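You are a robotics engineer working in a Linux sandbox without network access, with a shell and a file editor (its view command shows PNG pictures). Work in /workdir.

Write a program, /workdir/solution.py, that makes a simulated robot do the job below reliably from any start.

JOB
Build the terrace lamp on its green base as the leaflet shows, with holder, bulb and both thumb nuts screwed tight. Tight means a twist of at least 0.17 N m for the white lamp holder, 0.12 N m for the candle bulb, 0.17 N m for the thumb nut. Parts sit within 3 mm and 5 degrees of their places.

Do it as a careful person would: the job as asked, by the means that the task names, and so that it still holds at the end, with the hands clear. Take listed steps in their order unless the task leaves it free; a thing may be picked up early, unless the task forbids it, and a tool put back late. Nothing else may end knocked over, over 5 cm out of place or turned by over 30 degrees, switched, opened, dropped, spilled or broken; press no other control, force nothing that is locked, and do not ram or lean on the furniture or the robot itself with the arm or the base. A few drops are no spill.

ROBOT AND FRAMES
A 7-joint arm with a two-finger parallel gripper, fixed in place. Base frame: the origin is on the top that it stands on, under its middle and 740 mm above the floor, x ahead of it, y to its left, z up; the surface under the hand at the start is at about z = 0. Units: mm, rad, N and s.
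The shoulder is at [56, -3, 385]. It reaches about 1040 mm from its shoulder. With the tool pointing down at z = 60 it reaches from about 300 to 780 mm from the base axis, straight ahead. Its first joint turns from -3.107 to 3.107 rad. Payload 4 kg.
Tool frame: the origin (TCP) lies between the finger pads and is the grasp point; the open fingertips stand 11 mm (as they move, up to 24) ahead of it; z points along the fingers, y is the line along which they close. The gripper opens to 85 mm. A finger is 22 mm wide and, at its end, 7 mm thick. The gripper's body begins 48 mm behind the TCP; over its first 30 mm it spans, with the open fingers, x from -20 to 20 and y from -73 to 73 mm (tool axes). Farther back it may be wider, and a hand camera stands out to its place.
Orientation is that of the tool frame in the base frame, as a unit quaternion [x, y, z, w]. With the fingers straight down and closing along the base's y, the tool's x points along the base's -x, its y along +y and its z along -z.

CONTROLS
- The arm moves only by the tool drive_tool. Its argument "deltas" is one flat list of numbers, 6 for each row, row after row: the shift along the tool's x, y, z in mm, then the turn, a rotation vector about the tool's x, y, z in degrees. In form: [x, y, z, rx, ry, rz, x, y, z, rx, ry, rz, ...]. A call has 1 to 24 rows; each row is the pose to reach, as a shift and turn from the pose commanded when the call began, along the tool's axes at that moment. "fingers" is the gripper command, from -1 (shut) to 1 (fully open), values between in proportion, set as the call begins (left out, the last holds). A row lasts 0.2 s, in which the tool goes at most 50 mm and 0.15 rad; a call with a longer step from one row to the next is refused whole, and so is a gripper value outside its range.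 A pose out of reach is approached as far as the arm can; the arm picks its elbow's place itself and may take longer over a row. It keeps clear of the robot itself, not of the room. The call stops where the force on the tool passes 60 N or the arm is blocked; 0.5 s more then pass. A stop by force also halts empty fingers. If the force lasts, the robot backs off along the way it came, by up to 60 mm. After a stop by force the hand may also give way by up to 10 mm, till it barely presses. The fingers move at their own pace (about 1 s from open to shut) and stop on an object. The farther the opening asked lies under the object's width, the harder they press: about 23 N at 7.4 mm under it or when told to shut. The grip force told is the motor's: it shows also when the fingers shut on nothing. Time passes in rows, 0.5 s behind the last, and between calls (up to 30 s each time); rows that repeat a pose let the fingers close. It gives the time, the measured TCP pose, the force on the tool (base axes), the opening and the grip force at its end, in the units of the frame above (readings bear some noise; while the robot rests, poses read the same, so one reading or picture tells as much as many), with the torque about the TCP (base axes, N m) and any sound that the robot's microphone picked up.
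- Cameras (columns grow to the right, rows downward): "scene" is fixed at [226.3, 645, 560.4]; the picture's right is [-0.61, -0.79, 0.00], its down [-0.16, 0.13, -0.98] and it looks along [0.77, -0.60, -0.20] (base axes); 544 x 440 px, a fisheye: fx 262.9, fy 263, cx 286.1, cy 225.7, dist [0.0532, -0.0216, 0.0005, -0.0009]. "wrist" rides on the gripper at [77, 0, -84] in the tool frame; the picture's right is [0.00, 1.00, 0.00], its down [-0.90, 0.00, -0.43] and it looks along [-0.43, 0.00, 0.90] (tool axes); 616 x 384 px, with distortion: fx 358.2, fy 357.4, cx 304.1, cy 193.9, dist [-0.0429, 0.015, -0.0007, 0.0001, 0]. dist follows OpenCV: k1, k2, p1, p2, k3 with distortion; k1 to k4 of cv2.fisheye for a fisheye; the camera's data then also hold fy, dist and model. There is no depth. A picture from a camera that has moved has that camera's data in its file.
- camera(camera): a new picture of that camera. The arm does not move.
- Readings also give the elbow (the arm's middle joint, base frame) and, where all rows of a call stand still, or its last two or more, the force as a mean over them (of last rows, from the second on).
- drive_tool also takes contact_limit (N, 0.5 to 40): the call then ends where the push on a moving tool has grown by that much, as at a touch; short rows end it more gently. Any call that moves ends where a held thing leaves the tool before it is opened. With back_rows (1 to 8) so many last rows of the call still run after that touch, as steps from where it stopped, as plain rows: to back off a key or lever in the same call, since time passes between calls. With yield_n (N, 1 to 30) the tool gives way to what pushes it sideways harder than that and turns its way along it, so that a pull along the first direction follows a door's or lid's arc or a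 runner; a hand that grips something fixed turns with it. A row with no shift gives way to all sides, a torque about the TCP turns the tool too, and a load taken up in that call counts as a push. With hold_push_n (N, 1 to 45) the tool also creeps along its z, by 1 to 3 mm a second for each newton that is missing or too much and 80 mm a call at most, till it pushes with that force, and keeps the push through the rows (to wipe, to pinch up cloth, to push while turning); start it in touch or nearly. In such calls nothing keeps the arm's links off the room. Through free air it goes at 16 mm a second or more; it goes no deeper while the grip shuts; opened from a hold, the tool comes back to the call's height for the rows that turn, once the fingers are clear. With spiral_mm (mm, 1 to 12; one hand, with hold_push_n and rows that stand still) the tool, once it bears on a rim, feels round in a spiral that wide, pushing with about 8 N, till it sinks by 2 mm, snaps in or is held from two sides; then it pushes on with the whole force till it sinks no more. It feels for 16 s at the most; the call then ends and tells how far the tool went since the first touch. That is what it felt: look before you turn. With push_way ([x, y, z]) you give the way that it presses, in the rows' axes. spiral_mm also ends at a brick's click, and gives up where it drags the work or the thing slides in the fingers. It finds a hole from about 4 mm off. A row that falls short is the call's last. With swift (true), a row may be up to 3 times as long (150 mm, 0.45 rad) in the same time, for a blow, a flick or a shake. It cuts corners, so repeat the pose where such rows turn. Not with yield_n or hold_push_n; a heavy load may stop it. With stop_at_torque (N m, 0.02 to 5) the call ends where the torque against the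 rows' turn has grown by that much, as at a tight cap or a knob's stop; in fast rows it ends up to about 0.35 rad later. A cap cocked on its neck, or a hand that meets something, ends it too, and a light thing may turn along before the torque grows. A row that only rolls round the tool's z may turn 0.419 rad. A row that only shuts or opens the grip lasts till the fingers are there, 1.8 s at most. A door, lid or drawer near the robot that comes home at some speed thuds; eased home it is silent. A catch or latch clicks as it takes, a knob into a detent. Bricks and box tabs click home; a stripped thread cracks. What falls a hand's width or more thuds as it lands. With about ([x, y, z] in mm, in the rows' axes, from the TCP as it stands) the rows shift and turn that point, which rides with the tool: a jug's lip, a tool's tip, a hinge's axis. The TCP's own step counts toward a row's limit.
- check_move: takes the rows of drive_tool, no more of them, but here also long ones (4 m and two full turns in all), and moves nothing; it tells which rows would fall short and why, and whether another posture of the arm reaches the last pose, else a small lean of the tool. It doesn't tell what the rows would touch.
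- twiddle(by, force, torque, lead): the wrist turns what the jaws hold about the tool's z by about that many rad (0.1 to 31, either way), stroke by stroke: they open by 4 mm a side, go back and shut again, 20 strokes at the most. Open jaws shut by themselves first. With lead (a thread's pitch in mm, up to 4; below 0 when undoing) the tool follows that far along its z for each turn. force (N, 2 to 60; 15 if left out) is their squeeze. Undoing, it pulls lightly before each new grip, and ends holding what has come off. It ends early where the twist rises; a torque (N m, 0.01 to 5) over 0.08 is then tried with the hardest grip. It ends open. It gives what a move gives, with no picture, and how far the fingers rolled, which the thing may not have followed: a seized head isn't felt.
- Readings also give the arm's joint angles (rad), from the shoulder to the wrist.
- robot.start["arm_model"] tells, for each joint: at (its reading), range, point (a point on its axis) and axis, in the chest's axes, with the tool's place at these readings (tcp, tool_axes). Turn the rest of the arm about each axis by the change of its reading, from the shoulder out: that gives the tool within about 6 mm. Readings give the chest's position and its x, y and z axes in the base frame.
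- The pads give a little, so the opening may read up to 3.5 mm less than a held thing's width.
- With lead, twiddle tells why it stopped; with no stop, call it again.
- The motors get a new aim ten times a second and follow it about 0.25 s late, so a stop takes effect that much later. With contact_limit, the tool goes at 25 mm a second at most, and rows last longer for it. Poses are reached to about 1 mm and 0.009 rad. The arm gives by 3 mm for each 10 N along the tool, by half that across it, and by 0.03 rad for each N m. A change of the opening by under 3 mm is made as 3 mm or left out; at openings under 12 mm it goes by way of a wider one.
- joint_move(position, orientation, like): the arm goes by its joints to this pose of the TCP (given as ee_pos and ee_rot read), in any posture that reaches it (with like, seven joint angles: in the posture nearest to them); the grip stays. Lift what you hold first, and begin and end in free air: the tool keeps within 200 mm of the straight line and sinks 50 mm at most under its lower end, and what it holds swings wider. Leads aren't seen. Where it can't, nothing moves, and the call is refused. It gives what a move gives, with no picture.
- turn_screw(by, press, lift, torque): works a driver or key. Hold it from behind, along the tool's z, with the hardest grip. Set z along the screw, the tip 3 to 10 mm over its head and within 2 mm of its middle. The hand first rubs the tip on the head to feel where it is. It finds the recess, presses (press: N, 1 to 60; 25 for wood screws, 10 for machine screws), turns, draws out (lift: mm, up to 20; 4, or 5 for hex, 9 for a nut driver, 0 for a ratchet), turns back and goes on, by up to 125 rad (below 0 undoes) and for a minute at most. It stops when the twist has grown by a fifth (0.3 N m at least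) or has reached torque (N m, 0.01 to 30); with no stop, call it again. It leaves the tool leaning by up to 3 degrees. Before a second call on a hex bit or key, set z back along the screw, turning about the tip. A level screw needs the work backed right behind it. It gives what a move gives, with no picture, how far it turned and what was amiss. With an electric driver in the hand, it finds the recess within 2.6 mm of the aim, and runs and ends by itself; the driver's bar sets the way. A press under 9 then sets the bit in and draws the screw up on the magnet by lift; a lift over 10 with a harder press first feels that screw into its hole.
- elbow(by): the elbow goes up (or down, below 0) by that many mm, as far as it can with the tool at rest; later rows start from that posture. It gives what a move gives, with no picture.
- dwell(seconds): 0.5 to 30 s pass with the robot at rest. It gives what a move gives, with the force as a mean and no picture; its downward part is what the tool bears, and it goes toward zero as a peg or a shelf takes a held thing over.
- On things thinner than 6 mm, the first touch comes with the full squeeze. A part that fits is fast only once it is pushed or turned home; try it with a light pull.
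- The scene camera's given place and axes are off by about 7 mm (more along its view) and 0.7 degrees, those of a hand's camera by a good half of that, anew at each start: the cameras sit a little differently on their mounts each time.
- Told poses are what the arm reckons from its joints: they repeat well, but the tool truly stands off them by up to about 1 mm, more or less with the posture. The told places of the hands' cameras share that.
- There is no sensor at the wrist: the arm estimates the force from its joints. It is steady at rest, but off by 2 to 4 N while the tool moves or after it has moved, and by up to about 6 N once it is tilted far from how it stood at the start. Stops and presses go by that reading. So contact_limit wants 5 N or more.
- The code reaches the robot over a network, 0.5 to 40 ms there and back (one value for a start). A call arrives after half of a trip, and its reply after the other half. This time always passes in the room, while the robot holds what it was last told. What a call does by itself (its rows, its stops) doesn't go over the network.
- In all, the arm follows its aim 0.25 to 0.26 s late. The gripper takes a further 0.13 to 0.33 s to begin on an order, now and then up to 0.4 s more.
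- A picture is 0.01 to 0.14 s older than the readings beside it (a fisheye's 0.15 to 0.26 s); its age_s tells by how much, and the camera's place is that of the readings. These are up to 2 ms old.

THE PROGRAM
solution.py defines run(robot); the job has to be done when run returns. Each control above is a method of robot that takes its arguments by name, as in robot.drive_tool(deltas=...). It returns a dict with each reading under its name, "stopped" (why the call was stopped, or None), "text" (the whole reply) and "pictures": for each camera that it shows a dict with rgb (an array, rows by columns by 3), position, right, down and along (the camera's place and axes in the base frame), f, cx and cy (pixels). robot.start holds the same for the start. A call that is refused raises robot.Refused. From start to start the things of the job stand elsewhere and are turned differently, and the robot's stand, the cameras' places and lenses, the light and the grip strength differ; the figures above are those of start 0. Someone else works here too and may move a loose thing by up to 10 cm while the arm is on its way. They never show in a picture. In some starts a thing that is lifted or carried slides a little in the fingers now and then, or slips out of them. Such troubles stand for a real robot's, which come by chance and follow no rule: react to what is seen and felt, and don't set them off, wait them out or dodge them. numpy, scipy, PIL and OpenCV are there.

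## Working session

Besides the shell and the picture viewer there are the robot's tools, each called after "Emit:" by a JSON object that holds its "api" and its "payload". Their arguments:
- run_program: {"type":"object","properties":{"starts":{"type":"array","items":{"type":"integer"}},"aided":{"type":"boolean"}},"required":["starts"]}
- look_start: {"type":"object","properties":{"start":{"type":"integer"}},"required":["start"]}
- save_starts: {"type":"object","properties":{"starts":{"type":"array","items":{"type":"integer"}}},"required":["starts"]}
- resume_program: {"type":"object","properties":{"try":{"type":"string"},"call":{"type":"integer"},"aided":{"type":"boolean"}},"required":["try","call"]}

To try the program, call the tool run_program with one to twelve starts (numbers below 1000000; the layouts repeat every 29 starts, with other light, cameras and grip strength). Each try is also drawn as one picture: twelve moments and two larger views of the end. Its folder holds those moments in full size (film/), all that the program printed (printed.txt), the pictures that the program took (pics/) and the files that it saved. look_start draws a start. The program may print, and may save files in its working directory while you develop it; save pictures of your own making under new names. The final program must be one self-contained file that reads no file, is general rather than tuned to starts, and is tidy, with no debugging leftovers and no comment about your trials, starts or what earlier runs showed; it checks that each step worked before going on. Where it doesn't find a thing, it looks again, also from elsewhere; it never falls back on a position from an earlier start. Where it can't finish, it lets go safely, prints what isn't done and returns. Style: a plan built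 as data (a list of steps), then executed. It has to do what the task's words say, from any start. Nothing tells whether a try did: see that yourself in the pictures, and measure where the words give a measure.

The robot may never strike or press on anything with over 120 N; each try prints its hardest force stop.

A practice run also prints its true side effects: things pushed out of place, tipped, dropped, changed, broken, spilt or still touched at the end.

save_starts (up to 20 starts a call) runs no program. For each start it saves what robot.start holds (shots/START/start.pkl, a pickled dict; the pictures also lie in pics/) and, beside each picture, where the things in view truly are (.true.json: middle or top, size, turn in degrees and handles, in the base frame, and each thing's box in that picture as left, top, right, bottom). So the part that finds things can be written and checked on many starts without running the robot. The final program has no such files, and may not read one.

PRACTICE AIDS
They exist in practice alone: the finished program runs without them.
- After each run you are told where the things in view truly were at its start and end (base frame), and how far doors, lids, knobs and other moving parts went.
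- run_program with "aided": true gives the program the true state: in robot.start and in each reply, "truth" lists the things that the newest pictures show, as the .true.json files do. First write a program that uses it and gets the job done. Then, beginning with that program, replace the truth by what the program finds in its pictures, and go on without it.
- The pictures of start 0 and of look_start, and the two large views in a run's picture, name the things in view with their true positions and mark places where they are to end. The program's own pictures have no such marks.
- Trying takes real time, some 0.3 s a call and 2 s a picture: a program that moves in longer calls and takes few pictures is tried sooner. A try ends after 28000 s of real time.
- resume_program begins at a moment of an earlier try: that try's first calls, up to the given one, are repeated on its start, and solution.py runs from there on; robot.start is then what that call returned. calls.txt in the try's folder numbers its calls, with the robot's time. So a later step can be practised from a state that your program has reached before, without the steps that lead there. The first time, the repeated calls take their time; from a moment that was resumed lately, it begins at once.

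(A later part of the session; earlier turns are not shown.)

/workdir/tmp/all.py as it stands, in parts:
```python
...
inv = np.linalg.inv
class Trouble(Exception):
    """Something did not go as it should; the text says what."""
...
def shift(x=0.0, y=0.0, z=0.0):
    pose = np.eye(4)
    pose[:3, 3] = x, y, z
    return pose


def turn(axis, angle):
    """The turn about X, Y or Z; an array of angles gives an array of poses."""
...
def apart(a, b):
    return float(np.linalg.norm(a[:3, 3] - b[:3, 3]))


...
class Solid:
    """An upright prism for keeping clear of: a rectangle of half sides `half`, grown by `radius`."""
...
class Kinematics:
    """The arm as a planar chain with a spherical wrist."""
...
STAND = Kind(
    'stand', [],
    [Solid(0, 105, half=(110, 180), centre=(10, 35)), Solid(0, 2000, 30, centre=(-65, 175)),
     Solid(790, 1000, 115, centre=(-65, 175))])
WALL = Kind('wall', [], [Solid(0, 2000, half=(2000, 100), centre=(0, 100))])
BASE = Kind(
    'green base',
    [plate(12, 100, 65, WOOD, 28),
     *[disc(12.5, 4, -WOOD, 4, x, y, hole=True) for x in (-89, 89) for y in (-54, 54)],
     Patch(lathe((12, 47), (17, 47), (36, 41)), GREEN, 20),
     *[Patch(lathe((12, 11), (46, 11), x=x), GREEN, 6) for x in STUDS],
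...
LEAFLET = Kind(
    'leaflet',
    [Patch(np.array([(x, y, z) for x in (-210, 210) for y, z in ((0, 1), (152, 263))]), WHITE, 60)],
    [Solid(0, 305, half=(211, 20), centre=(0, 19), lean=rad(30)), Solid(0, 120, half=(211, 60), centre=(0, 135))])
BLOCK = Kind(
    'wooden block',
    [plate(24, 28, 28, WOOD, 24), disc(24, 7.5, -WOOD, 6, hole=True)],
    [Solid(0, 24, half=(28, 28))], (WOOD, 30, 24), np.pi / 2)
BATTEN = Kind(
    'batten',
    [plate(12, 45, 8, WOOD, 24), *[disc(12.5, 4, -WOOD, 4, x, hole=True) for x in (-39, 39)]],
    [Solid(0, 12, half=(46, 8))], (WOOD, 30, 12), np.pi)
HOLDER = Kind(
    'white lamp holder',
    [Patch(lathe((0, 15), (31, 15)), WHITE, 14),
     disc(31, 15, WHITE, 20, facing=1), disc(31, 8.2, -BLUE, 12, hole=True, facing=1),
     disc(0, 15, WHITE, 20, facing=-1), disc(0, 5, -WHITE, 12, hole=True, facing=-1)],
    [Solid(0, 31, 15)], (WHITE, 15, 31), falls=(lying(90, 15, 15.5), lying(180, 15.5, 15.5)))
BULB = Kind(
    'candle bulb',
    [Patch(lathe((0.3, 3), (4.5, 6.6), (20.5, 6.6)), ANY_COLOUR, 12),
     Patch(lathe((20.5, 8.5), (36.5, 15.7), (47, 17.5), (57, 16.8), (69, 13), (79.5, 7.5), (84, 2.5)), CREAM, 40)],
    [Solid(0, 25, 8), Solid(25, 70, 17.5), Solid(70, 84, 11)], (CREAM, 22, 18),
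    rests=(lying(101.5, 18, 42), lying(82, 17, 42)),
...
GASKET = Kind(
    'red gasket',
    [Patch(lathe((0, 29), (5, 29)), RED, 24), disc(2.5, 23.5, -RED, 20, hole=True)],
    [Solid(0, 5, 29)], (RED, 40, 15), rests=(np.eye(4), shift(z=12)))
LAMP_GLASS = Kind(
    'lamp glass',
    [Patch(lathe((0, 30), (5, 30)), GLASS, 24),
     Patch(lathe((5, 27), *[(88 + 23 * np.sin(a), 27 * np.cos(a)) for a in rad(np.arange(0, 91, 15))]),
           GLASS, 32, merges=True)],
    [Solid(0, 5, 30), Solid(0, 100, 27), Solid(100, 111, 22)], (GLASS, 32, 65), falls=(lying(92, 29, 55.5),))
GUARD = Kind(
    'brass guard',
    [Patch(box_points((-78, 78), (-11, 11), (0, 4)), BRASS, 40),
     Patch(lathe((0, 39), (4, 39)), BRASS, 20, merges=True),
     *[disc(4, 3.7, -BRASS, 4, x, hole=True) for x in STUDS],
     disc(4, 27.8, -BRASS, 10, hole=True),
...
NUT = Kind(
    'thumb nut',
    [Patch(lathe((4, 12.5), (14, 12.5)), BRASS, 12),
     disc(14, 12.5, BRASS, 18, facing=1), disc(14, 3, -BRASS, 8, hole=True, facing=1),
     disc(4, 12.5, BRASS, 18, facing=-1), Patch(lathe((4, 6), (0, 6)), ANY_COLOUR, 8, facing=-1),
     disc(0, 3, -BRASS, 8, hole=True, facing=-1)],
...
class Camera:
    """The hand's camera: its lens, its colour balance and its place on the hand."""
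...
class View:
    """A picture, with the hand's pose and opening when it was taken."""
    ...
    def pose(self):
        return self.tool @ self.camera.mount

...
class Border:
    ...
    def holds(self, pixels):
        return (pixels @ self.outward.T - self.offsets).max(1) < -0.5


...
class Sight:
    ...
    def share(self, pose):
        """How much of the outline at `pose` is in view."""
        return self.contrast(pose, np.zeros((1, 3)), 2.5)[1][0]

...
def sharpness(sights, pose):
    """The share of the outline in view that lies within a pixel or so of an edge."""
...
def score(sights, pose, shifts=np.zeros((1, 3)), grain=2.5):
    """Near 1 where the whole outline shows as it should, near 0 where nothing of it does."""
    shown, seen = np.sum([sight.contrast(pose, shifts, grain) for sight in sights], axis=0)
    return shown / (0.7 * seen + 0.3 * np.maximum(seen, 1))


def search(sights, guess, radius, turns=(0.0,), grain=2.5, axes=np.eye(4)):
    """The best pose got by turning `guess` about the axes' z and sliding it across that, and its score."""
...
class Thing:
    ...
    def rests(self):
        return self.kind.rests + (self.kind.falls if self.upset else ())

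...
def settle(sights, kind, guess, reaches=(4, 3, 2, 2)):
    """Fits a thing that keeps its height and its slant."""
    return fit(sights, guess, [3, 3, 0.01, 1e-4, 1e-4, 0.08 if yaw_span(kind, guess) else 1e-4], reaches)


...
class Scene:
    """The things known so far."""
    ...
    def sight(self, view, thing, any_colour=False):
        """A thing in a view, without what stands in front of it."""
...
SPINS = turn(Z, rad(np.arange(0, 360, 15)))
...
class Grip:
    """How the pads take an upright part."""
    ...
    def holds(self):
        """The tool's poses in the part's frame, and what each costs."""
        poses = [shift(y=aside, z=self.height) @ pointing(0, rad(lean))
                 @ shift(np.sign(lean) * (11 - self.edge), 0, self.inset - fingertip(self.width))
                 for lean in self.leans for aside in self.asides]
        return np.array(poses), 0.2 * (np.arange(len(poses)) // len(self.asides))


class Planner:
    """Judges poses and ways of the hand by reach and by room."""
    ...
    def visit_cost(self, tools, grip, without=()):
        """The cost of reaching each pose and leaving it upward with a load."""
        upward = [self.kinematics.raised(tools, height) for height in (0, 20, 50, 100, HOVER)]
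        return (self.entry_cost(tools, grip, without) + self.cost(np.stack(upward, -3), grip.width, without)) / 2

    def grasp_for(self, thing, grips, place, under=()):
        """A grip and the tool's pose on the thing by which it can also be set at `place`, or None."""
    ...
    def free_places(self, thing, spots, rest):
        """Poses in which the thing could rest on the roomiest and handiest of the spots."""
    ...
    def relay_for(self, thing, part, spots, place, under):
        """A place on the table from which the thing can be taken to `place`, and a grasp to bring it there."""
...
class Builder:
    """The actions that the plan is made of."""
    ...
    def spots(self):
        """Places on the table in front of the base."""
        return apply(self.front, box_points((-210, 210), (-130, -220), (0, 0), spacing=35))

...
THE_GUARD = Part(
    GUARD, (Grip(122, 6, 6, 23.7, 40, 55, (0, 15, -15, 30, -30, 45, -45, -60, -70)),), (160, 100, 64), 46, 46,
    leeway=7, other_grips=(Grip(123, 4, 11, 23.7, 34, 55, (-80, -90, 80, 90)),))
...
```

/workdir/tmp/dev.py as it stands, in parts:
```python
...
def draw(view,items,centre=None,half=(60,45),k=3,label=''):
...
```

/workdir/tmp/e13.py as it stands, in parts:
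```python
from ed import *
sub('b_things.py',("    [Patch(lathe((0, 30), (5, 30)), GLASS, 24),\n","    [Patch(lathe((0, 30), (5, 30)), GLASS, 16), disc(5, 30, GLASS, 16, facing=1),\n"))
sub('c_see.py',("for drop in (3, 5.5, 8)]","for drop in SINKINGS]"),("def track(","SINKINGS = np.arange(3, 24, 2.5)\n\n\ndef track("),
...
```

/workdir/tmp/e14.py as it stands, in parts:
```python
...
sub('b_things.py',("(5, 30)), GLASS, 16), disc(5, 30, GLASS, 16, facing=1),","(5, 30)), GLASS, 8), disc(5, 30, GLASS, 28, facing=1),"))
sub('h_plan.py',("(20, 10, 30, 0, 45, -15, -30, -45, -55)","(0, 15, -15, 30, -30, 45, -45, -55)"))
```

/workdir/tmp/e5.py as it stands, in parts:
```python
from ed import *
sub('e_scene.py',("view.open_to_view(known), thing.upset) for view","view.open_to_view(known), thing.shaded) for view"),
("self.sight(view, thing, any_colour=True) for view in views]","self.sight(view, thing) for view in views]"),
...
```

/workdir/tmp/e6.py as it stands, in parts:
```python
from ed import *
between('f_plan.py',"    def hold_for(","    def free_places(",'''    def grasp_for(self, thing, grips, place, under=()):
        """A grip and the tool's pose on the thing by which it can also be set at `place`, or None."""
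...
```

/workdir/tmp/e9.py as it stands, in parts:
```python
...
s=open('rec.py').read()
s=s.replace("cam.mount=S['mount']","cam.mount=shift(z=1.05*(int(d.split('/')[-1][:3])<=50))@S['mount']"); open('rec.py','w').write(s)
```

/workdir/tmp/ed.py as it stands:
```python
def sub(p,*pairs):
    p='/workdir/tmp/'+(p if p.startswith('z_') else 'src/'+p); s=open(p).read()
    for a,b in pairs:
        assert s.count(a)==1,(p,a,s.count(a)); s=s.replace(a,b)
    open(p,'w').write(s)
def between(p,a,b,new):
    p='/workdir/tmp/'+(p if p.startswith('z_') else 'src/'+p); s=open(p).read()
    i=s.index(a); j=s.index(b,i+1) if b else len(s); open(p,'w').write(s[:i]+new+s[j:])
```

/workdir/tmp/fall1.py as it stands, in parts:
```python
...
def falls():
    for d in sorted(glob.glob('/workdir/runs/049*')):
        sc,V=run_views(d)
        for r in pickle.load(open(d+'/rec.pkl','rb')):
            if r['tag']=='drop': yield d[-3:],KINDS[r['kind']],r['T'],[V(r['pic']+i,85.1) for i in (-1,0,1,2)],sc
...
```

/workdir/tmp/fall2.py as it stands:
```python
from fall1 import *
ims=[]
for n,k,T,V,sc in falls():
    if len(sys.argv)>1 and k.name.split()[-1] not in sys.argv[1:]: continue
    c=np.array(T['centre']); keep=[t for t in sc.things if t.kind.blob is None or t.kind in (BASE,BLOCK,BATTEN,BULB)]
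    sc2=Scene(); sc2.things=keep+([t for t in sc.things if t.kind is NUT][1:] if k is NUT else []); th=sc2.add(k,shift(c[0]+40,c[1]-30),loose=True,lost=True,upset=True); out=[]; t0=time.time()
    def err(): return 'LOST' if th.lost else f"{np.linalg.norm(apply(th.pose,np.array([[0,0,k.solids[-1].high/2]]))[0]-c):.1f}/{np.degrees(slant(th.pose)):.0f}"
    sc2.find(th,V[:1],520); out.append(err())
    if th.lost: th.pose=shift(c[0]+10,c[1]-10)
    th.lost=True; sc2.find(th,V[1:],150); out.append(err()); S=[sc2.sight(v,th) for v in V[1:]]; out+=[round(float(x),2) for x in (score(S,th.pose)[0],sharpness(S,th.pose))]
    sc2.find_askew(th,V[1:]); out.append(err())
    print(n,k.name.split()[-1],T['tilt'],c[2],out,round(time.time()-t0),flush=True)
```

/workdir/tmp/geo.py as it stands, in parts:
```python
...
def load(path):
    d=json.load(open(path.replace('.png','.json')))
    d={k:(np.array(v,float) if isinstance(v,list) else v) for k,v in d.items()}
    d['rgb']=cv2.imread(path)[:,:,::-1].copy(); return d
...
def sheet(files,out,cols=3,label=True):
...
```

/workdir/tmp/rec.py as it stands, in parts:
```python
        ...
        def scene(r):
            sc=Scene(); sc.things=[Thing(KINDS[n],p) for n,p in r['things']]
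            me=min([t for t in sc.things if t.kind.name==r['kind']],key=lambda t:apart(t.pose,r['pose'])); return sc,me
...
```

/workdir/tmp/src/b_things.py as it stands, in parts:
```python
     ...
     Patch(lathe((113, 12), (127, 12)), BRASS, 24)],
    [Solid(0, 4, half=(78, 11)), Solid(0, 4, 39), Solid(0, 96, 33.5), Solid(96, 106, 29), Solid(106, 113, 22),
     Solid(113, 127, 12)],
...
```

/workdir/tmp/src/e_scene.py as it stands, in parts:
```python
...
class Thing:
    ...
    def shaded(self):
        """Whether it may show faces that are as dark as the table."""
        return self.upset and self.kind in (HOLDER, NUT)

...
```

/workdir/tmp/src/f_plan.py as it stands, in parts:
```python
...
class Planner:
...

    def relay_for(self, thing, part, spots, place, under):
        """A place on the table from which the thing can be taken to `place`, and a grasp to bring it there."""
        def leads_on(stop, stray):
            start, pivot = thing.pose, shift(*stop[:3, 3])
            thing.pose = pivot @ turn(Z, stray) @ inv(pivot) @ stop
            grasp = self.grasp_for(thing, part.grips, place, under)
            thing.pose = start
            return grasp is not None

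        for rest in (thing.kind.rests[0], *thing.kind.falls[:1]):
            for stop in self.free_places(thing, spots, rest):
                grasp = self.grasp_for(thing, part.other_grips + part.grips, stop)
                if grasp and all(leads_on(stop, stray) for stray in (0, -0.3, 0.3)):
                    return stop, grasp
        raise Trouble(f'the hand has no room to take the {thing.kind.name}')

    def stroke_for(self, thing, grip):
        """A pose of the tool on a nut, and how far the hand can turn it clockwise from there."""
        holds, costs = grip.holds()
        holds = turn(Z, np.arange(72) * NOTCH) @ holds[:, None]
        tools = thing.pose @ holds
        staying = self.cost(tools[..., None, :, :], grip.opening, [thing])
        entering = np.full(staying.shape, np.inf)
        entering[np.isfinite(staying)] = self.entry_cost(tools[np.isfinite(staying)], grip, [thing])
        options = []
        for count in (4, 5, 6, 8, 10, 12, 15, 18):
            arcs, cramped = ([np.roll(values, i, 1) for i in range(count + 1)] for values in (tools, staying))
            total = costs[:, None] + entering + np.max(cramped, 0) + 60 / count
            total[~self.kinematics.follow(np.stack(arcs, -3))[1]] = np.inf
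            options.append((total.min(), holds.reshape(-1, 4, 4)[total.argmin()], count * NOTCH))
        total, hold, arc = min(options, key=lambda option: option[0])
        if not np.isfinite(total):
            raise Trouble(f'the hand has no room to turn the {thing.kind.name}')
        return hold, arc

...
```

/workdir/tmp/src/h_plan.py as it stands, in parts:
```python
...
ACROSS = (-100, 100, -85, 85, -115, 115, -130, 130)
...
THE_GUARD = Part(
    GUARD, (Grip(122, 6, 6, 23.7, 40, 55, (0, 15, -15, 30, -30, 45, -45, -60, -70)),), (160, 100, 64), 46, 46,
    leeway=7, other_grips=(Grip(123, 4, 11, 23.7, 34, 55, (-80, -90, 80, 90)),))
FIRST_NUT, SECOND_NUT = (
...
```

View /workdir/tmp/a.png

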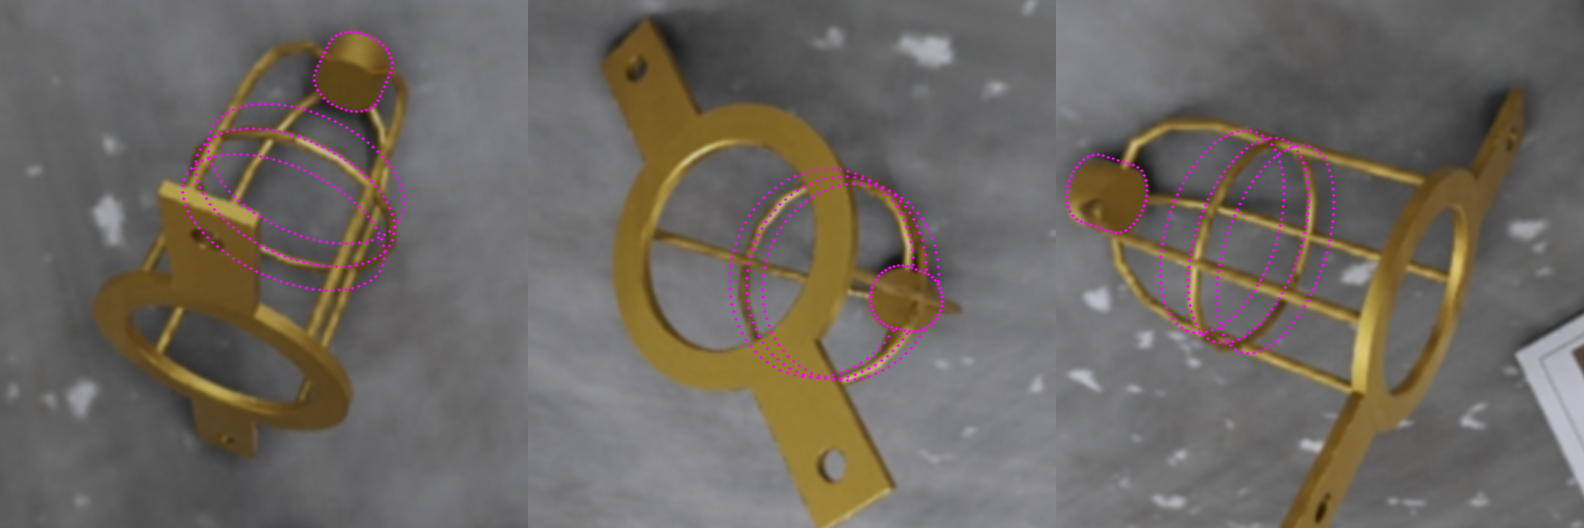

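```bash
cd /workdir/tmp; python - <<'E'
from ed import *
sub('h_plan.py',("""(0, 15, -15, 30, -30, 45, -45, -60, -70)),), (160, 100, 64), 46, 46,
    leeway=7, other_grips=(Grip(123, 4, 11, 23.7, 34, 55, (-80, -90, 80, 90)),))""","""(0, 15, -15, 30, -30, 45, -45)),), (160, 100, 64), 46, 46,
    leeway=7, other_grips=(Grip(59, 10, 11, 66, 82, 70, (-70, 70, -80, 80, -60, 60, -50, 50)),))"""))
E
cat resume.sh; ls ../runs/052_start296/*.pkl; grep -n "guard" ../runs/052_start296/log.txt | head; sed -n 300,304p ../runs/052_start296/calls.txt
```

```text
#!/bin/sh
# resume.sh RUN CALL [extra files]
cd /workdir; r=$1; c=$2; shift; shift
python - <<F > tmp/z_state.py
import base64; print("import base64; restore(pickle.loads(base64.b64decode(%r)))" % base64.b64encode(open('runs/$r/state_$c.pkl','rb').read()))
F
tmp/build.sh tmp/z_dev.py tmp/z_state.py $@
../runs/052_start296/rec.pkl
../runs/052_start296/scene.pkl
../runs/052_start296/state_108.pkl
../runs/052_start296/state_124.pkl
../runs/052_start296/state_170.pkl
../runs/052_start296/state_186.pkl
../runs/052_start296/state_230.pkl
../runs/052_start296/state_233.pkl
../runs/052_start296/state_271.pkl
../runs/052_start296/state_301.pkl
../runs/052_start296/state_313.pkl
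../runs/052_start296/state_324.pkl
../runs/052_start296/state_335.pkl
../runs/052_start296/state_346.pkl
../runs/052_start296/state_357.pkl
../runs/052_start296/state_36.pkl
../runs/052_start296/state_368.pkl
../runs/052_start296/state_64.pkl
2:   base [545.  219.4] ['base', 'guard', 'block', 'batten', 'gasket', 'holder', 'nut', 'nut', 'bulb', 'glass']
63:== put the guard over the glass and the studs c271 t619.3 cpu55
64:  reach brass guard [743.7 432.8 140.1] lean 30 q [ 0.5  1.1  0.   0.9 -0.2  0.6  0.3] c271
67:   DROP brass guard way from [124.8   6.6 156.1] c288
68:   TROUBLE the brass guard has slipped out c293 p66 w0.0 ['mount', 'lower', 'carry_over', 'check_load']
69:== put the guard over the glass and the studs c301 t676.3 cpu65
70:   examined upset brass guard 119 err [ 0.5 -0.1  0.2] tilt 119 p70
71:   TROUBLE the hand has no room to take the brass guard c311 p70 w84.9 ['mount', 'take', 'relay_for']
72:== put the guard over the glass and the studs c313 t713.8 cpu77
73:   examined upset brass guard 119 err [0.4 0.1 0.2] tilt 119 p73
300 666.9 s camera
301 676.3 s drive_tool
302 678.4 s joint_move
303 680.5 s joint_move
304 681.5 s dwell
```

```bash
cd /workdir/tmp; cat > st1.py <<'E'
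from dev import *
import pickle
KN = {k.name: k for k in (STAND, WALL, BASE, LEAFLET, BLOCK, BATTEN, HOLDER, BULB, GASKET, LAMP_GLASS, GUARD, NUT)}
PN = {n: v for n, v in list(globals().items()) if isinstance(v, Part)}
def state(f):
    S=pickle.load(open('/workdir/runs/'+f,'rb')); b=Builder.__new__(Builder); b.scene=Scene(); b.kinematics=Kinematics.__new__(Kinematics); vars(b.kinematics).update(S['kin'])
    b.planner=Planner(b.kinematics,b.scene); T=b.scene.things; T[:]=[Thing(KN[n],*r) for n,*r in S['things']]
    b.base,b.front,b.surveyed_base=T[1],S['front'],S['surveyed']; b.mounted={PN[n]:T[i] for n,i in S['mounted'].items()}; b.load=None
    return b
def plan(b,part,thing):
    place,under=b.place(part,part.release),b.under(part); g=b.planner.grasp_for(thing,part.grips,place,under)
    if g: return 'direct',None,g
    try: return ('relay',*b.planner.relay_for(thing,part,b.spots(),place,under))
    except Trouble: return 'NONE',None,None
if __name__=='__main__':
    b=state('052_start296/state_313.pkl'); th=[t for t in b.scene.things if t.kind is GUARD][0]; t0=time.time()
    r,stop,g=plan(b,THE_GUARD,th); print(r,stop,g and th.pose@g[1],time.time()-t0)
E
python st1.py; cat plan2.py
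```

```text
NONE None None 4.601875305175781
from plan import *
rng=np.random.default_rng(int(sys.argv[1])); SC=scenes()
parts=dict(holder=THE_HOLDER,bulb=THE_BULB,gasket=THE_GASKET,glass=THE_GLASS,guard=THE_GUARD,nut=FIRST_NUT)
for name in sys.argv[3:]:
  part=parts[name]
  for ri,rest in enumerate(part.kind.rests[:1]+part.kind.falls[::2 if name=='guard' else 1]):
    if ri==0 and name not in('gasket','bulb'): continue
    res=[]; t0=time.time()
    for _ in range(int(sys.argv[2])):
        s=rng.choice(list(SC)); S,sc=load_scene(SC[s]); P=Planner(kin,sc); base=sc.things[1]
        for q in parts.values():
            th=[t for t in sc.things if t.loose and t.kind is q.kind][0]
            if q is part: break
            th.pose=base.pose@shift(q.x,0,q.seat); th.loose=False
        b=Builder.__new__(Builder); w=[t for t in sc.things if t.kind is WALL][0]; b.front=moved_to(w.pose,base.pose[:3,3]); home=th.middle
        while True:
            c=home+(base.middle-home)*rng.uniform(0,1)+rng.normal(0,50,3); th.pose=shift(c[0],c[1],sc.ground(c))@turn(Z,rng.uniform(0,6.3))@rest
            if sc.spare(apply(th.pose,th.kind.hull)[None]+[0,0,1.5],0,[th]).min()>0: break
        place=base.pose@shift(part.x,0,part.release); under=[t for t in sc.things if t.kind in (HOLDER,BULB,GASKET,LAMP_GLASS) and not t.loose and not part.x]; r=''
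        for i in range(4):
            if P.grasp_for(th,part.grips,place,under): r+='D'; break
            try: stop,g=P.relay_for(th,part,b.spots(),place,under); th.pose=stop; r+='rl'[slant(stop)>1]
            except Trouble: r+='X(%d)'%sc.spare(apply(th.pose,th.kind.hull)[None]+[0,0,15],0,[th]).min(); break
        res.append(r)
    print(name,round(np.degrees(slant(rest))),' '.join(res),round(time.time()-t0),flush=True)
```

```bash
cd /workdir/tmp; cat > st2.py <<'E'
from st1 import *
b=state('052_start296/state_313.pkl'); th=[t for t in b.scene.things if t.kind is GUARD][0]; P=b.planner
print(th.pose, th.pose[:3,Z])
stops=P.free_places(th,b.spots(),np.eye(4)); print([s[:2,3].round() for s in stops[::8]])
for lean in (-50,-60,-70,-80,-90,-100,-115,-130,50,60,70,80,90,100,115,130):
    g=Grip(59,10,11,66,82,70,(lean,)); H=SPINS@g.holds()[0][0]
    c=P.visit_cost(th.pose@H,g,[th]); s=np.array([P.visit_cost(st@H,g,[th]) for st in stops[::8]])
    print(lean,np.nonzero(np.isfinite(c))[0]*15,np.isfinite(s).sum(1))
E
python st2.py
```

```text
[[ -0.46  -0.18   0.87 615.23]
 [ -0.23   0.97   0.09 434.39]
 [ -0.86  -0.16  -0.48  70.94]
 [  0.     0.     0.     1.  ]] [ 0.87  0.09 -0.48]
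[array([552., -85.]), array([577., -60.]), array([602., -35.]), array([531., -63.]), array([626., -10.])]
-50 [] [13 12  9 14 10]
-60 [] [11  8  7  8  6]
-70 [] [0 0 0 0 0]
-80 [] [0 0 0 0 0]
-90 [] [0 0 0 0 0]
-100 [240] [0 0 0 0 0]
-115 [210 225 240] [0 0 0 0 0]
-130 [180 195 210 240] [0 0 0 0 0]
50 [] [14 14 14 14 15]
60 [] [12 11 10 11 11]
70 [] [10 10  9 10 10]
80 [] [7 7 7 7 7]
90 [] [0 0 0 0 0]
100 [60] [0 0 0 0 0]
115 [30 45 60] [0 0 0 0 0]
130 [ 0 15 30 45 60] [0 0 0 0 0]
```

```bash
cd /workdir/tmp; python - <<'E'
from ed import *
sub('h_plan.py',("(-70, 70, -80, 80, -60, 60, -50, 50)","(70, -60, 60, -50, 50, *ACROSS)"))
between('f_plan.py',"    def relay_for(","    def stroke_for(",'''    def relay_for(self, thing, part, spots, place, under):
        """A place on the table that leads on to `place`, or else to standing the thing up, and a grasp for it."""
        def leads_on(stop, stray):
            start, pivot = thing.pose, shift(*stop[:3, 3])
            thing.pose = pivot @ turn(Z, stray) @ inv(pivot) @ stop
            grasp = self.grasp_for(thing, *next_move)
            thing.pose = start
            return grasp is not None

        kind = thing.kind
        mounting = part.grips, place, under
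        standing_up = part.other_grips, self.free_places(thing, spots, kind.rests[0])[0]
        for rest, next_move in [*product(kind.rests[:1] + kind.falls[:1], [mounting]),
                                *product(kind.falls, [standing_up])]:
            for stop in self.free_places(thing, spots, rest):
                grasp = self.grasp_for(thing, part.other_grips + part.grips, stop)
                if grasp and all(leads_on(stop, stray) for stray in (0, -0.3, 0.3)):
                    return stop, grasp
        raise Trouble(f'the hand has no room to take the {kind.name}')

''')
E
grep -n "def stroke_for" src/f_plan.py; python st1.py; cd ..; tmp/resume.sh 052_start296 301
```

```text
123:    def stroke_for(self, thing, grip):
relay [[ -0.02  -0.08   1.   502.41]
 [ -0.98   0.19   0.   -84.67]
 [ -0.19  -0.98  -0.08  39.  ]
 [  0.     0.     0.     1.  ]] [[  0.92  -0.3   -0.23 668.23]
 [ -0.04  -0.68   0.73 434.28]
 [ -0.38  -0.67  -0.64  46.92]
 [  0.     0.     0.     1.  ]] 58.21470403671265
1705 solution.py
```

Emit:
{"api": "resume_program", "payload": {"try": "052_start296", "call": 301, "aided": true}}

```text
start 296: the program ran to its end; ended at 1745 s after 356 calls; force stops 0; side effects: none; picture: runs/053_start296/film.png
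truly, at the start (base frame, mm): red gasket middle [375.0, 134.0, 15.0], turned -45.0 degrees; lamp glass middle [698.0, 206.0, 56.0], turned -113.0 degrees; brass guard middle [747.0, 435.0, 64.0], turned -49.0 degrees; white lamp holder middle [347.0, 201.0, 16.0], turned 29.0 degrees; candle bulb middle [641.0, 42.0, 18.0], turned -70.0 degrees; thumb nut middle [446.0, 55.0, 7.0], turned -22.0 degrees; thumb nut middle [554.0, 369.0, 7.0], turned 138.0 degrees
truly, at the end (base frame, mm): red gasket middle [544.0, 219.0, 39.0], turned -150.0 degrees; lamp glass middle [544.0, 219.0, 97.0], turned -96.0 degrees; brass guard middle [670.0, 441.0, 40.0], turned 27.0 degrees; white lamp holder middle [544.0, 219.0, 52.0], turned -7.0 degrees; candle bulb middle [544.0, 219.0, 92.0], turned -54.0 degrees; thumb nut middle [446.0, 55.0, 7.0], turned -22.0 degrees; thumb nut middle [554.0, 369.0, 7.0], turned 138.0 degrees; leaflet middle [349.0, 452.0, 133.0], turned 47.0 degrees
Could not put the guard over the glass and the studs: the brass guard is not where it was.
Not done: put the guard over the glass and the studs; set the first thumb nut on its stud; screw the first thumb nut tight; set the second thumb nut on its stud; screw the second thumb nut tight; take the hand away
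```

```bash
cd /workdir; head -20 runs/053_start296/log.txt | cut -c1-200; cd tmp; python - <<'E'
import glob,cv2,geo
fs=sorted(glob.glob('/workdir/runs/053_start296/pics/*wrist.png')); print(len(fs),fs[:8])
geo.sheet([cv2.imread(f) for f in fs[:6]],'/workdir/tmp/a.png',3)
E
```

```text
== put the guard over the glass and the studs c1 t677.3 cpu1
   examined upset brass guard 119 err [0.4 0.1 0.2] tilt 119 p3
  reach brass guard [668.1 434.5  46.9] lean -22 q [ 0.3  1.6  0.   0.3 -0.9  1.3 -0.2] c11
   TROUBLE the brass guard is not where it was c15 p4 w84.9 ['take', 'lift', 'reach', 'watch']
== put the guard over the glass and the studs c17 t741.0 cpu62
   inspect p5 [ 0.  0.  0. -0. -0.] 0.0 0.0 []
   inspect p6 [ 0. -0. -0. -0. -0.] 0.0 0.42 []
   inspect p7 [ 0.  -0.  -0.1 -0.  -0. ] 0.0 0.59 []
   inspect p8 [-0.5  0.1  1.9  0.1  0.5] 0.05 0.58 []
   inspect p9 [-0.  0. -0.  0.  0.] 0.01 0.45 []
   inspect p10 [ 0.  -0.2  0.5 -0.5 -0.1] 0.05 0.51 []
   examined upset LOST brass guard 0 err [-124.2 -220.3   69.5] tilt 119 p13
   found brass guard [614.5 434.6  70.9] err [-0.3  0.8  0.2] tilt 119 p14
   examined upset brass guard 119 err [ 0.4 -0.   0.2] tilt 119 p17
  reach brass guard [668.1 434.4  46.9] lean -22 q [ 0.3  1.6  0.   0.3 -0.9  1.3 -0.2] c66
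   TROUBLE the brass guard is not where it was c70 p18 w84.9 ['take', 'lift', 'reach', 'watch']
== put the guard over the glass and the studs c72 t906.3 cpu144
   inspect p19 [0. 0. 0. 0. 0.] 0.0 0.0 []
   inspect p20 [ 0.  0. -0.  0. -0.] 0.0 0.43 []
   inspect p21 [ 0. -0. -0. -0. -0.] 0.0 0.57 []
84 ['/workdir/runs/053_start296/pics/344_wrist.png', '/workdir/runs/053_start296/pics/347_wrist.png', '/workdir/runs/053_start296/pics/350_wrist.png', '/workdir/runs/053_start296/pics/355_wrist.png', '/workdir/runs/053_start296/pics/359_wrist.png', '/workdir/runs/053_start296/pics/363_wrist.png', '/workdir/runs/053_start296/pics/366_wrist.png', '/workdir/runs/053_start296/pics/369_wrist.png']
```

View /workdir/tmp/a.png

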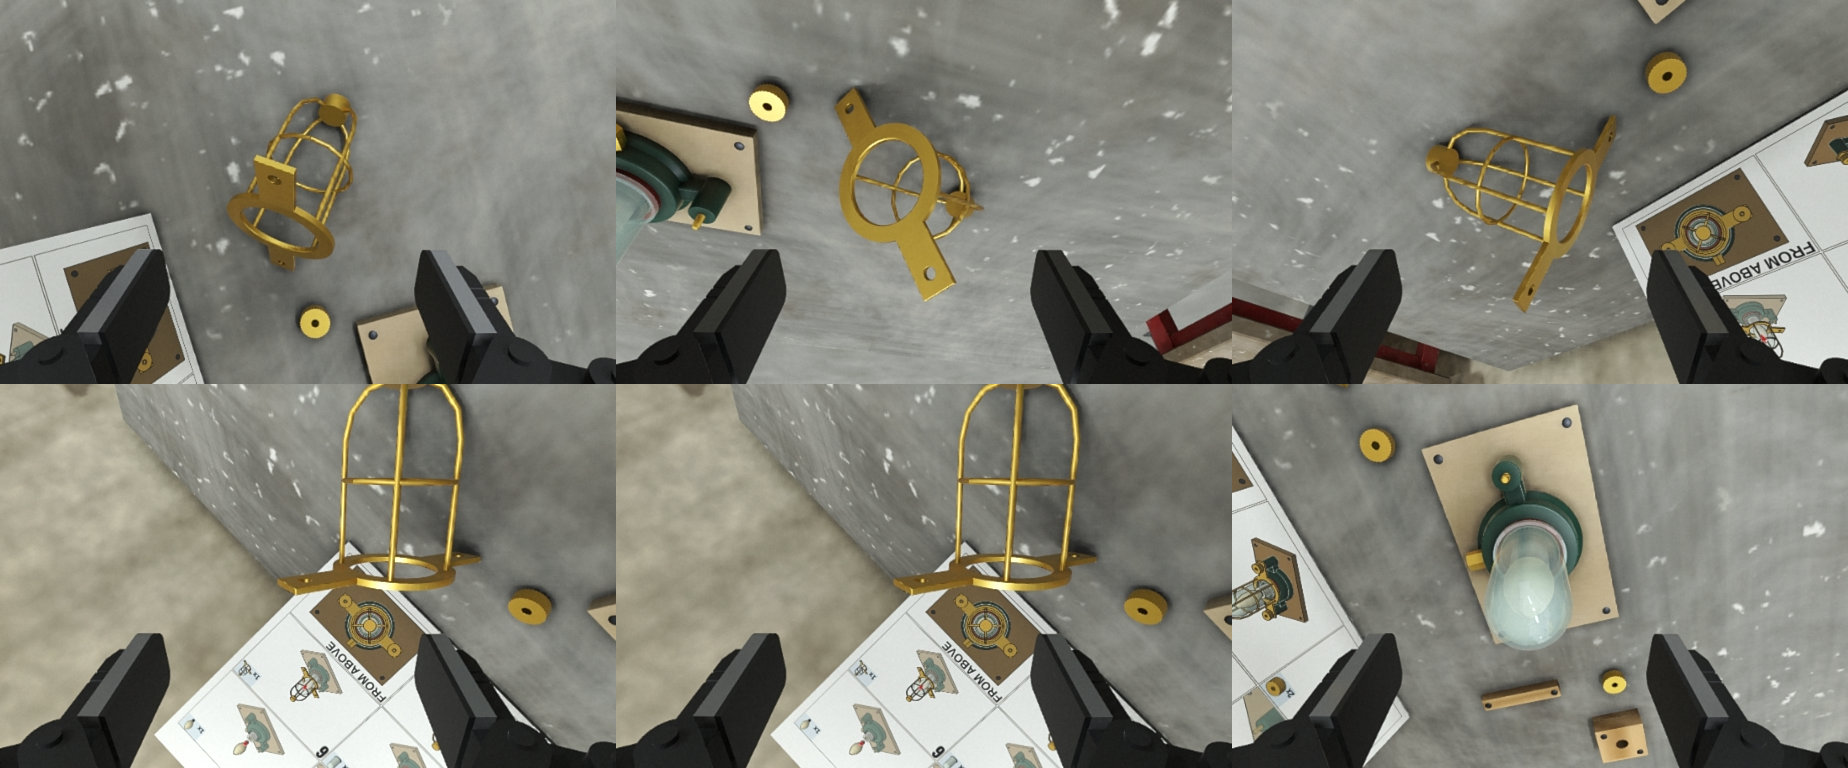

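```bash
cd /workdir/tmp; cat > st3.py <<'E'
from st1 import *
S=pickle.load(open('/workdir/runs/052_start296/state_313.pkl','rb'))
b=state('052_start296/state_313.pkl'); th=[t for t in b.scene.things if t.kind is GUARD][0]
cam=Camera.__new__(Camera); vars(cam).update(S['camera'])
fs=sorted(glob.glob('/workdir/runs/053_start296/pics/*wrist.png'))
ims=[]
for f in fs[:4]:
    v=View(cam,geo.load(f),84.9)
    for ac in (False,True):
        s=b.scene.sight(v,th,ac); p=settle([s],GUARD,search([s],th.pose,6,grain=2)[0])
        print(f[-14:],ac,round(s.share(th.pose),2),'score',[round(score([s],q,grain=g)[0],2) for q in (th.pose,p) for g in (2.5,1,.5)],'sharp',round(sharpness([s],th.pose),2),round(sharpness([s],p),2),round(apart(p,th.pose),1))
ims=[draw(v,[(GUARD.patches,q,s.mask)],th.middle,(150,110),2.4) for q in (th.pose,p)]
geo.sheet(ims,'a.png',2)
E
python st3.py
```

```text
/344_wrist.png False 1.0 score [np.float64(0.75), np.float64(0.63), np.float64(0.63), np.float64(0.75), np.float64(0.64), np.float64(0.64)] sharp 0.57 0.58 0.0
/344_wrist.png True 1.0 score [np.float64(0.91), np.float64(0.84), np.float64(0.84), np.float64(0.91), np.float64(0.84), np.float64(0.84)] sharp 0.65 0.66 0.2
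/347_wrist.png False 1.0 score [np.float64(0.9), np.float64(0.77), np.float64(0.77), np.float64(0.9), np.float64(0.77), np.float64(0.77)] sharp 0.5 0.51 0.1
/347_wrist.png True 1.0 score [np.float64(0.98), np.float64(0.93), np.float64(0.93), np.float64(0.98), np.float64(0.94), np.float64(0.94)] sharp 0.64 0.66 0.0
/350_wrist.png False 1.0 score [np.float64(0.72), np.float64(0.65), np.float64(0.65), np.float64(0.73), np.float64(0.67), np.float64(0.67)] sharp 0.45 0.63 1.0
/350_wrist.png True 1.0 score [np.float64(0.94), np.float64(0.87), np.float64(0.87), np.float64(0.94), np.float64(0.88), np.float64(0.88)] sharp 0.52 0.7 1.0
/355_wrist.png False 0.7 score [np.float64(0.43), np.float64(0.25), np.float64(0.24), np.float64(0.49), np.float64(0.35), np.float64(0.33)] sharp 0.26 0.35 1.6
/355_wrist.png True 0.7 score [np.float64(0.84), np.float64(0.82), np.float64(0.8), np.float64(0.82), np.float64(0.81), np.float64(0.81)] sharp 0.61 0.67 1.3
```

View /workdir/tmp/a.png

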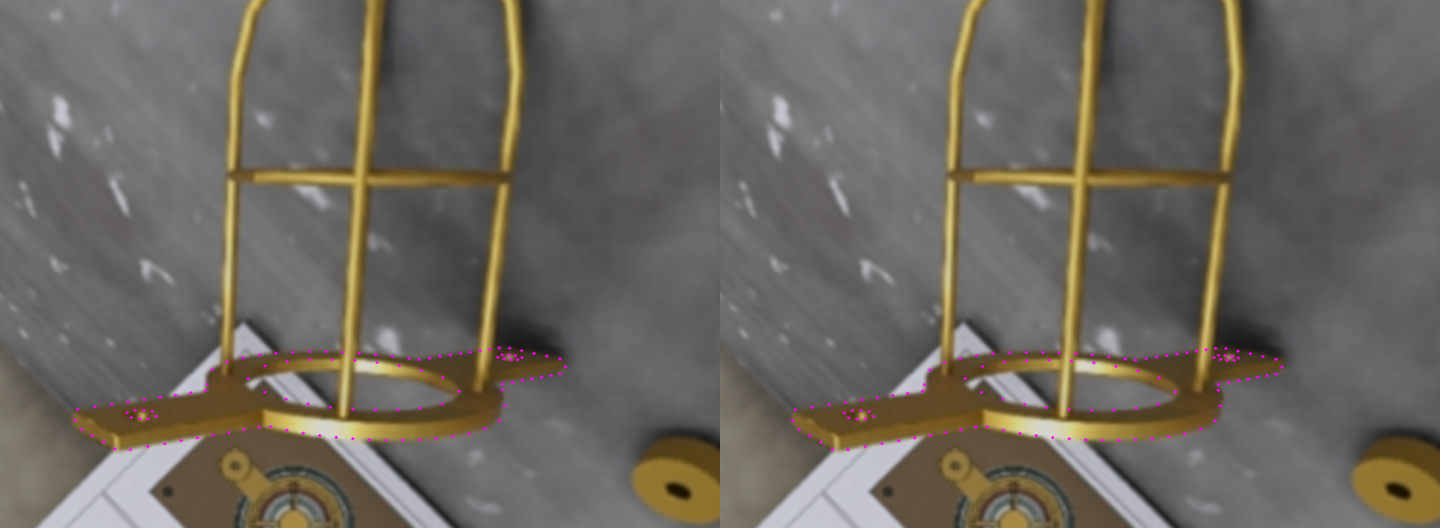

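```bash
cd /workdir/tmp; export OMP_NUM_THREADS=1; python fall2.py guard glass > o1.txt 2>&1; python - <<'E'
from ed import *
sub('e_scene.py',("self.kind in (HOLDER, NUT)","self.kind in (HOLDER, GUARD, NUT)"))
E
python fall2.py guard > o2.txt 2>&1; cat o1.txt; echo; cat o2.txt; cd ..; tmp/resume.sh 052_start296 301
```

```text
233 glass 92 29.0 ['38.0/0', '0.9/92', 0.99, 0.7, '0.9/92'] 3
236 guard 0 64.0 ['1.4/0', '1.6/0', 0.85, 0.6, '1.6/0'] 11
237 glass 92 29.0 ['1.0/92', '1.4/92', 0.94, 0.62, '1.4/92'] 3
237 guard 0 64.0 ['0.7/0', '0.5/0', 0.88, 0.6, '0.5/0'] 12
240 guard 94 34.0 ['0.7/95', '1.1/95', 0.74, 0.51, '1.1/95'] 14
243 glass 92 29.0 ['0.9/92', '1.1/92', 0.85, 0.51, '1.1/92'] 3
243 guard 94 34.0 ['1.6/95', '1.5/95', 0.72, 0.45, '1.5/95'] 14
245 glass 92 29.0 ['0.4/92', '0.2/92', 0.95, 0.63, '0.2/92'] 3
245 guard 0 64.0 ['1.1/0', '0.9/0', 0.85, 0.59, '0.9/0'] 12

236 guard 0 64.0 ['1.4/0', '1.4/0', 0.98, 0.71, '1.4/0'] 22
237 guard 0 64.0 ['0.8/0', '0.5/0', 0.98, 0.69, '0.5/0'] 23
240 guard 94 34.0 ['0.4/95', '1.0/95', 0.95, 0.65, '1.0/95'] 25
243 guard 94 34.0 ['1.3/95', '1.3/95', 0.96, 0.6, '1.3/95'] 25
245 guard 0 64.0 ['1.1/0', '0.9/0', 0.98, 0.68, '0.9/0'] 23
1705 solution.py
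```

Emit:
{"api": "resume_program", "payload": {"try": "052_start296", "call": 301, "aided": true}}

```text
start 296: the program ran to its end; ended at 1300 s after 218 calls; force stops 0; side effects: none; picture: runs/054_start296/film.png
truly, at the start (base frame, mm): red gasket middle [375.0, 134.0, 15.0], turned -45.0 degrees; lamp glass middle [698.0, 206.0, 56.0], turned -113.0 degrees; brass guard middle [747.0, 435.0, 64.0], turned -49.0 degrees; white lamp holder middle [347.0, 201.0, 16.0], turned 29.0 degrees; candle bulb middle [641.0, 42.0, 18.0], turned -70.0 degrees; thumb nut middle [446.0, 55.0, 7.0], turned -22.0 degrees; thumb nut middle [554.0, 369.0, 7.0], turned 138.0 degrees
truly, at the end (base frame, mm): red gasket middle [544.0, 219.0, 39.0], turned -150.0 degrees; lamp glass middle [544.0, 219.0, 97.0], turned -96.0 degrees; brass guard middle [665.0, 447.0, 40.0], turned 28.0 degrees; white lamp holder middle [544.0, 219.0, 52.0], turned -7.0 degrees; candle bulb middle [544.0, 219.0, 92.0], turned -54.0 degrees; thumb nut middle [446.0, 55.0, 7.0], turned -22.0 degrees; thumb nut middle [554.0, 369.0, 7.0], turned 138.0 degrees; leaflet middle [349.0, 452.0, 133.0], turned 47.0 degrees
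Could not put the guard over the glass and the studs: the fingers missed the brass guard.
Not done: put the guard over the glass and the studs; set the first thumb nut on its stud; screw the first thumb nut tight; set the second thumb nut on its stud; screw the second thumb nut tight; take the hand away
```

```bash
cd /workdir; head -32 runs/054_start296/log.txt | cut -c1-200; cd tmp; python - <<'E'
import glob,cv2,geo
fs=sorted(glob.glob('/workdir/runs/054_start296/pics/*wrist.png')); print(len(fs))
geo.sheet([cv2.imread(f) for f in fs[3:9]],'/workdir/tmp/a.png',3)
E
```

```text
== put the guard over the glass and the studs c1 t677.3 cpu0
   examined upset brass guard 119 err [ 0.4 -0.1  0.2] tilt 119 p3
  reach brass guard [668.1 434.3  46.9] lean -22 q [ 0.3  1.6  0.   0.3 -0.9  1.3 -0.2] c11
   reached err [-0.1  1.3  0.2] tilt 119
   TROUBLE the fingers missed the brass guard c21 p5 w69.9 ['mount', 'take', 'lift', 'shut']
== put the guard over the glass and the studs c25 t751.6 cpu67
   examined upset brass guard 119 err [ 0.2 -0.   0.2] tilt 119 p8
  reach brass guard [668.  435.4  46.9] lean -22 q [ 0.3  1.6  0.   0.3 -0.9  1.3 -0.2] c37
   reached err [-0.4  1.3  0.2] tilt 119
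   TROUBLE the fingers missed the brass guard c50 p10 w69.9 ['mount', 'take', 'lift', 'shut']
== put the guard over the glass and the studs c54 t830.7 cpu137
   examined upset brass guard 119 err [0.5 0.4 0.2] tilt 119 p13
  reach brass guard [668.3 436.8  46.9] lean -22 q [ 0.3  1.6  0.   0.3 -0.9  1.3 -0.2] c66
   reached err [0.1 1.3 0.2] tilt 119
   TROUBLE the fingers missed the brass guard c79 p15 w69.9 ['mount', 'take', 'lift', 'shut']
== put the guard over the glass and the studs c83 t909.4 cpu204
   examined upset brass guard 119 err [0.5 0.7 0.2] tilt 119 p18
  reach brass guard [664.8 437.9  47.7] lean 0 q [ 0.4  1.2  0.   1.3 -1.5  0.5  0.5] c95
   reached err [0.5 1.2 0.2] tilt 119
   TROUBLE the fingers missed the brass guard c108 p20 w69.9 ['mount', 'take', 'lift', 'shut']
== put the guard over the glass and the studs c112 t989.0 cpu264
   examined upset brass guard 119 err [-0.1 -0.1  0.2] tilt 119 p23
  reach brass guard [662.2 439.1  47.7] lean 0 q [ 0.4  1.2  0.   1.3 -1.5  0.5  0.5] c122
   reached err [0.  0.4 0.2] tilt 119
   TROUBLE the fingers missed the brass guard c135 p25 w70.5 ['mount', 'take', 'lift', 'shut']
== put the guard over the glass and the studs c139 t1069.6 cpu319
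   examined upset brass guard 119 err [0.2 0.5 0.2] tilt 119 p28
  reach brass guard [663.1 438.9  46.9] lean -22 q [ 0.3  1.6  0.   0.3 -0.9  1.3 -0.2] c149
   reached err [-0.3  1.7  0.2] tilt 119
   TROUBLE the fingers missed the brass guard c162 p30 w69.9 ['mount', 'take', 'lift', 'shut']
== put the guard over the glass and the studs c166 t1148.6 cpu382
   examined upset brass guard 119 err [0.4 0.4 0.2] tilt 119 p33
40
```

View /workdir/tmp/a.png

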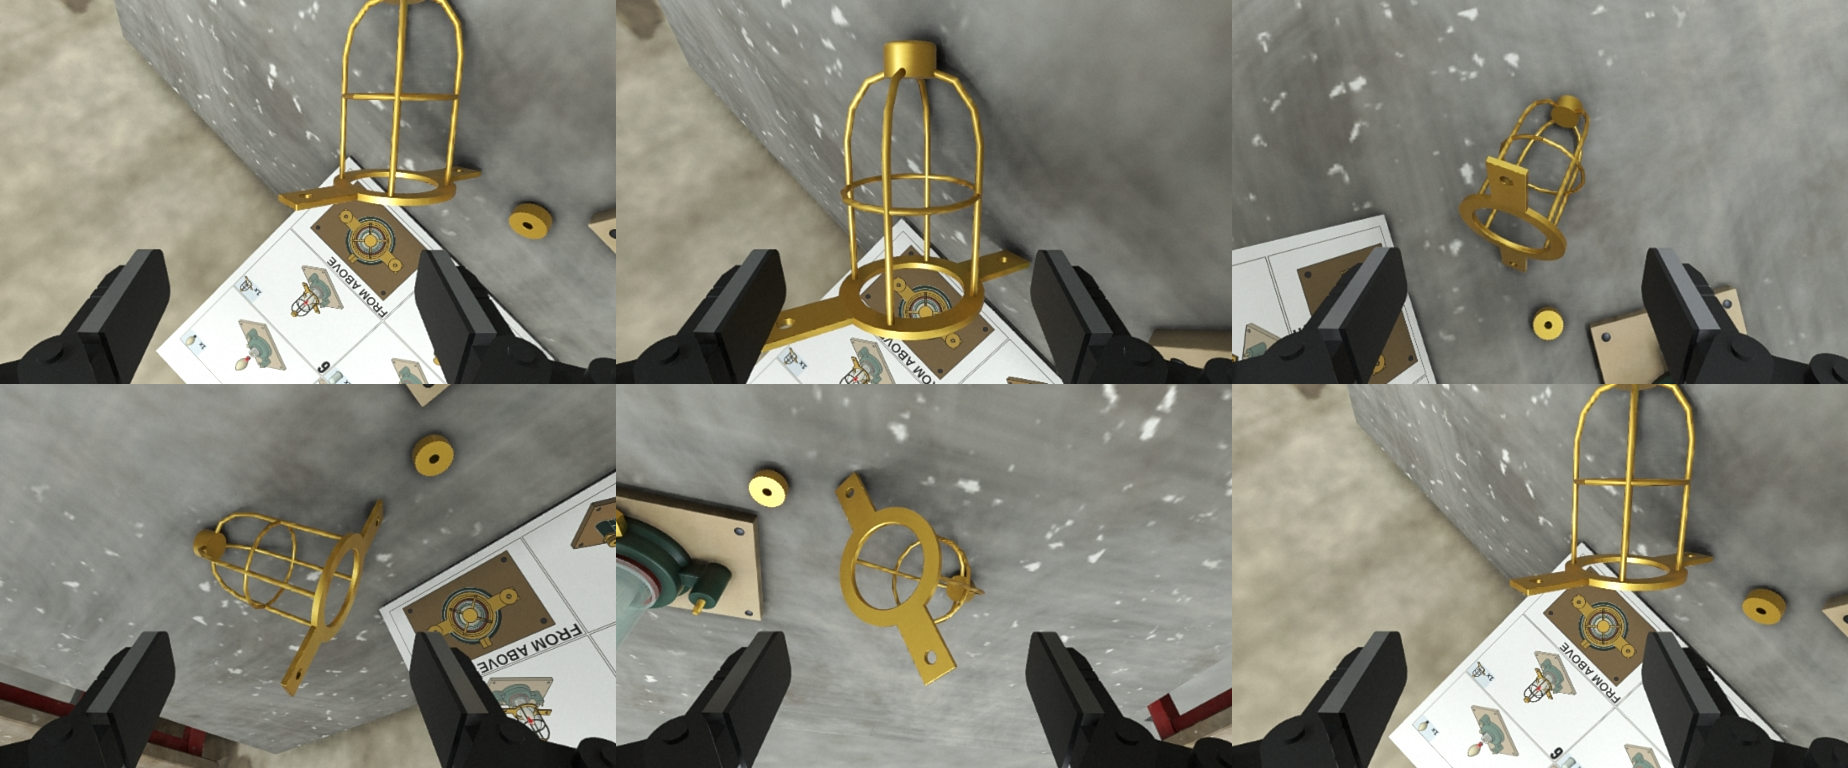

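```bash
cd /workdir/tmp; python - <<'E'
from ed import *
sub('h_plan.py',("Grip(59, 10, 11, 66, 82, 70,","Grip(59, 10, 11, 70, 85, 70,"))
sub('b_things.py',("Solid(0, 96, 33.5)","Solid(0, 96, 34.5)"))
E
cd ..; tmp/resume.sh 052_start296 301
```

```text
1705 solution.py
```

Emit:
{"api": "resume_program", "payload": {"try": "052_start296", "call": 301, "aided": true}}

```text
start 296: the program ran to its end; ended at 2000 s after 871 calls; force stops 0; side effects: none; picture: runs/055_start296/film.png
truly, at the start (base frame, mm): red gasket middle [375.0, 134.0, 15.0], turned -45.0 degrees; lamp glass middle [698.0, 206.0, 56.0], turned -113.0 degrees; brass guard middle [747.0, 435.0, 64.0], turned -49.0 degrees; white lamp holder middle [347.0, 201.0, 16.0], turned 29.0 degrees; candle bulb middle [641.0, 42.0, 18.0], turned -70.0 degrees; thumb nut middle [446.0, 55.0, 7.0], turned -22.0 degrees; thumb nut middle [554.0, 369.0, 7.0], turned 138.0 degrees
truly, at the end (base frame, mm): red gasket middle [545.0, 219.0, 39.0], turned -150.0 degrees; lamp glass middle [544.0, 220.0, 97.0], turned -96.0 degrees; brass guard middle [544.0, 219.0, 110.0], turned 45.0 degrees; white lamp holder middle [544.0, 219.0, 52.0], turned -7.0 degrees; candle bulb middle [544.0, 219.0, 92.0], turned -54.0 degrees; thumb nut middle [498.0, 173.0, 57.0], turned -152.0 degrees; thumb nut middle [591.0, 266.0, 57.0], turned 54.0 degrees
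The lamp is built.
```

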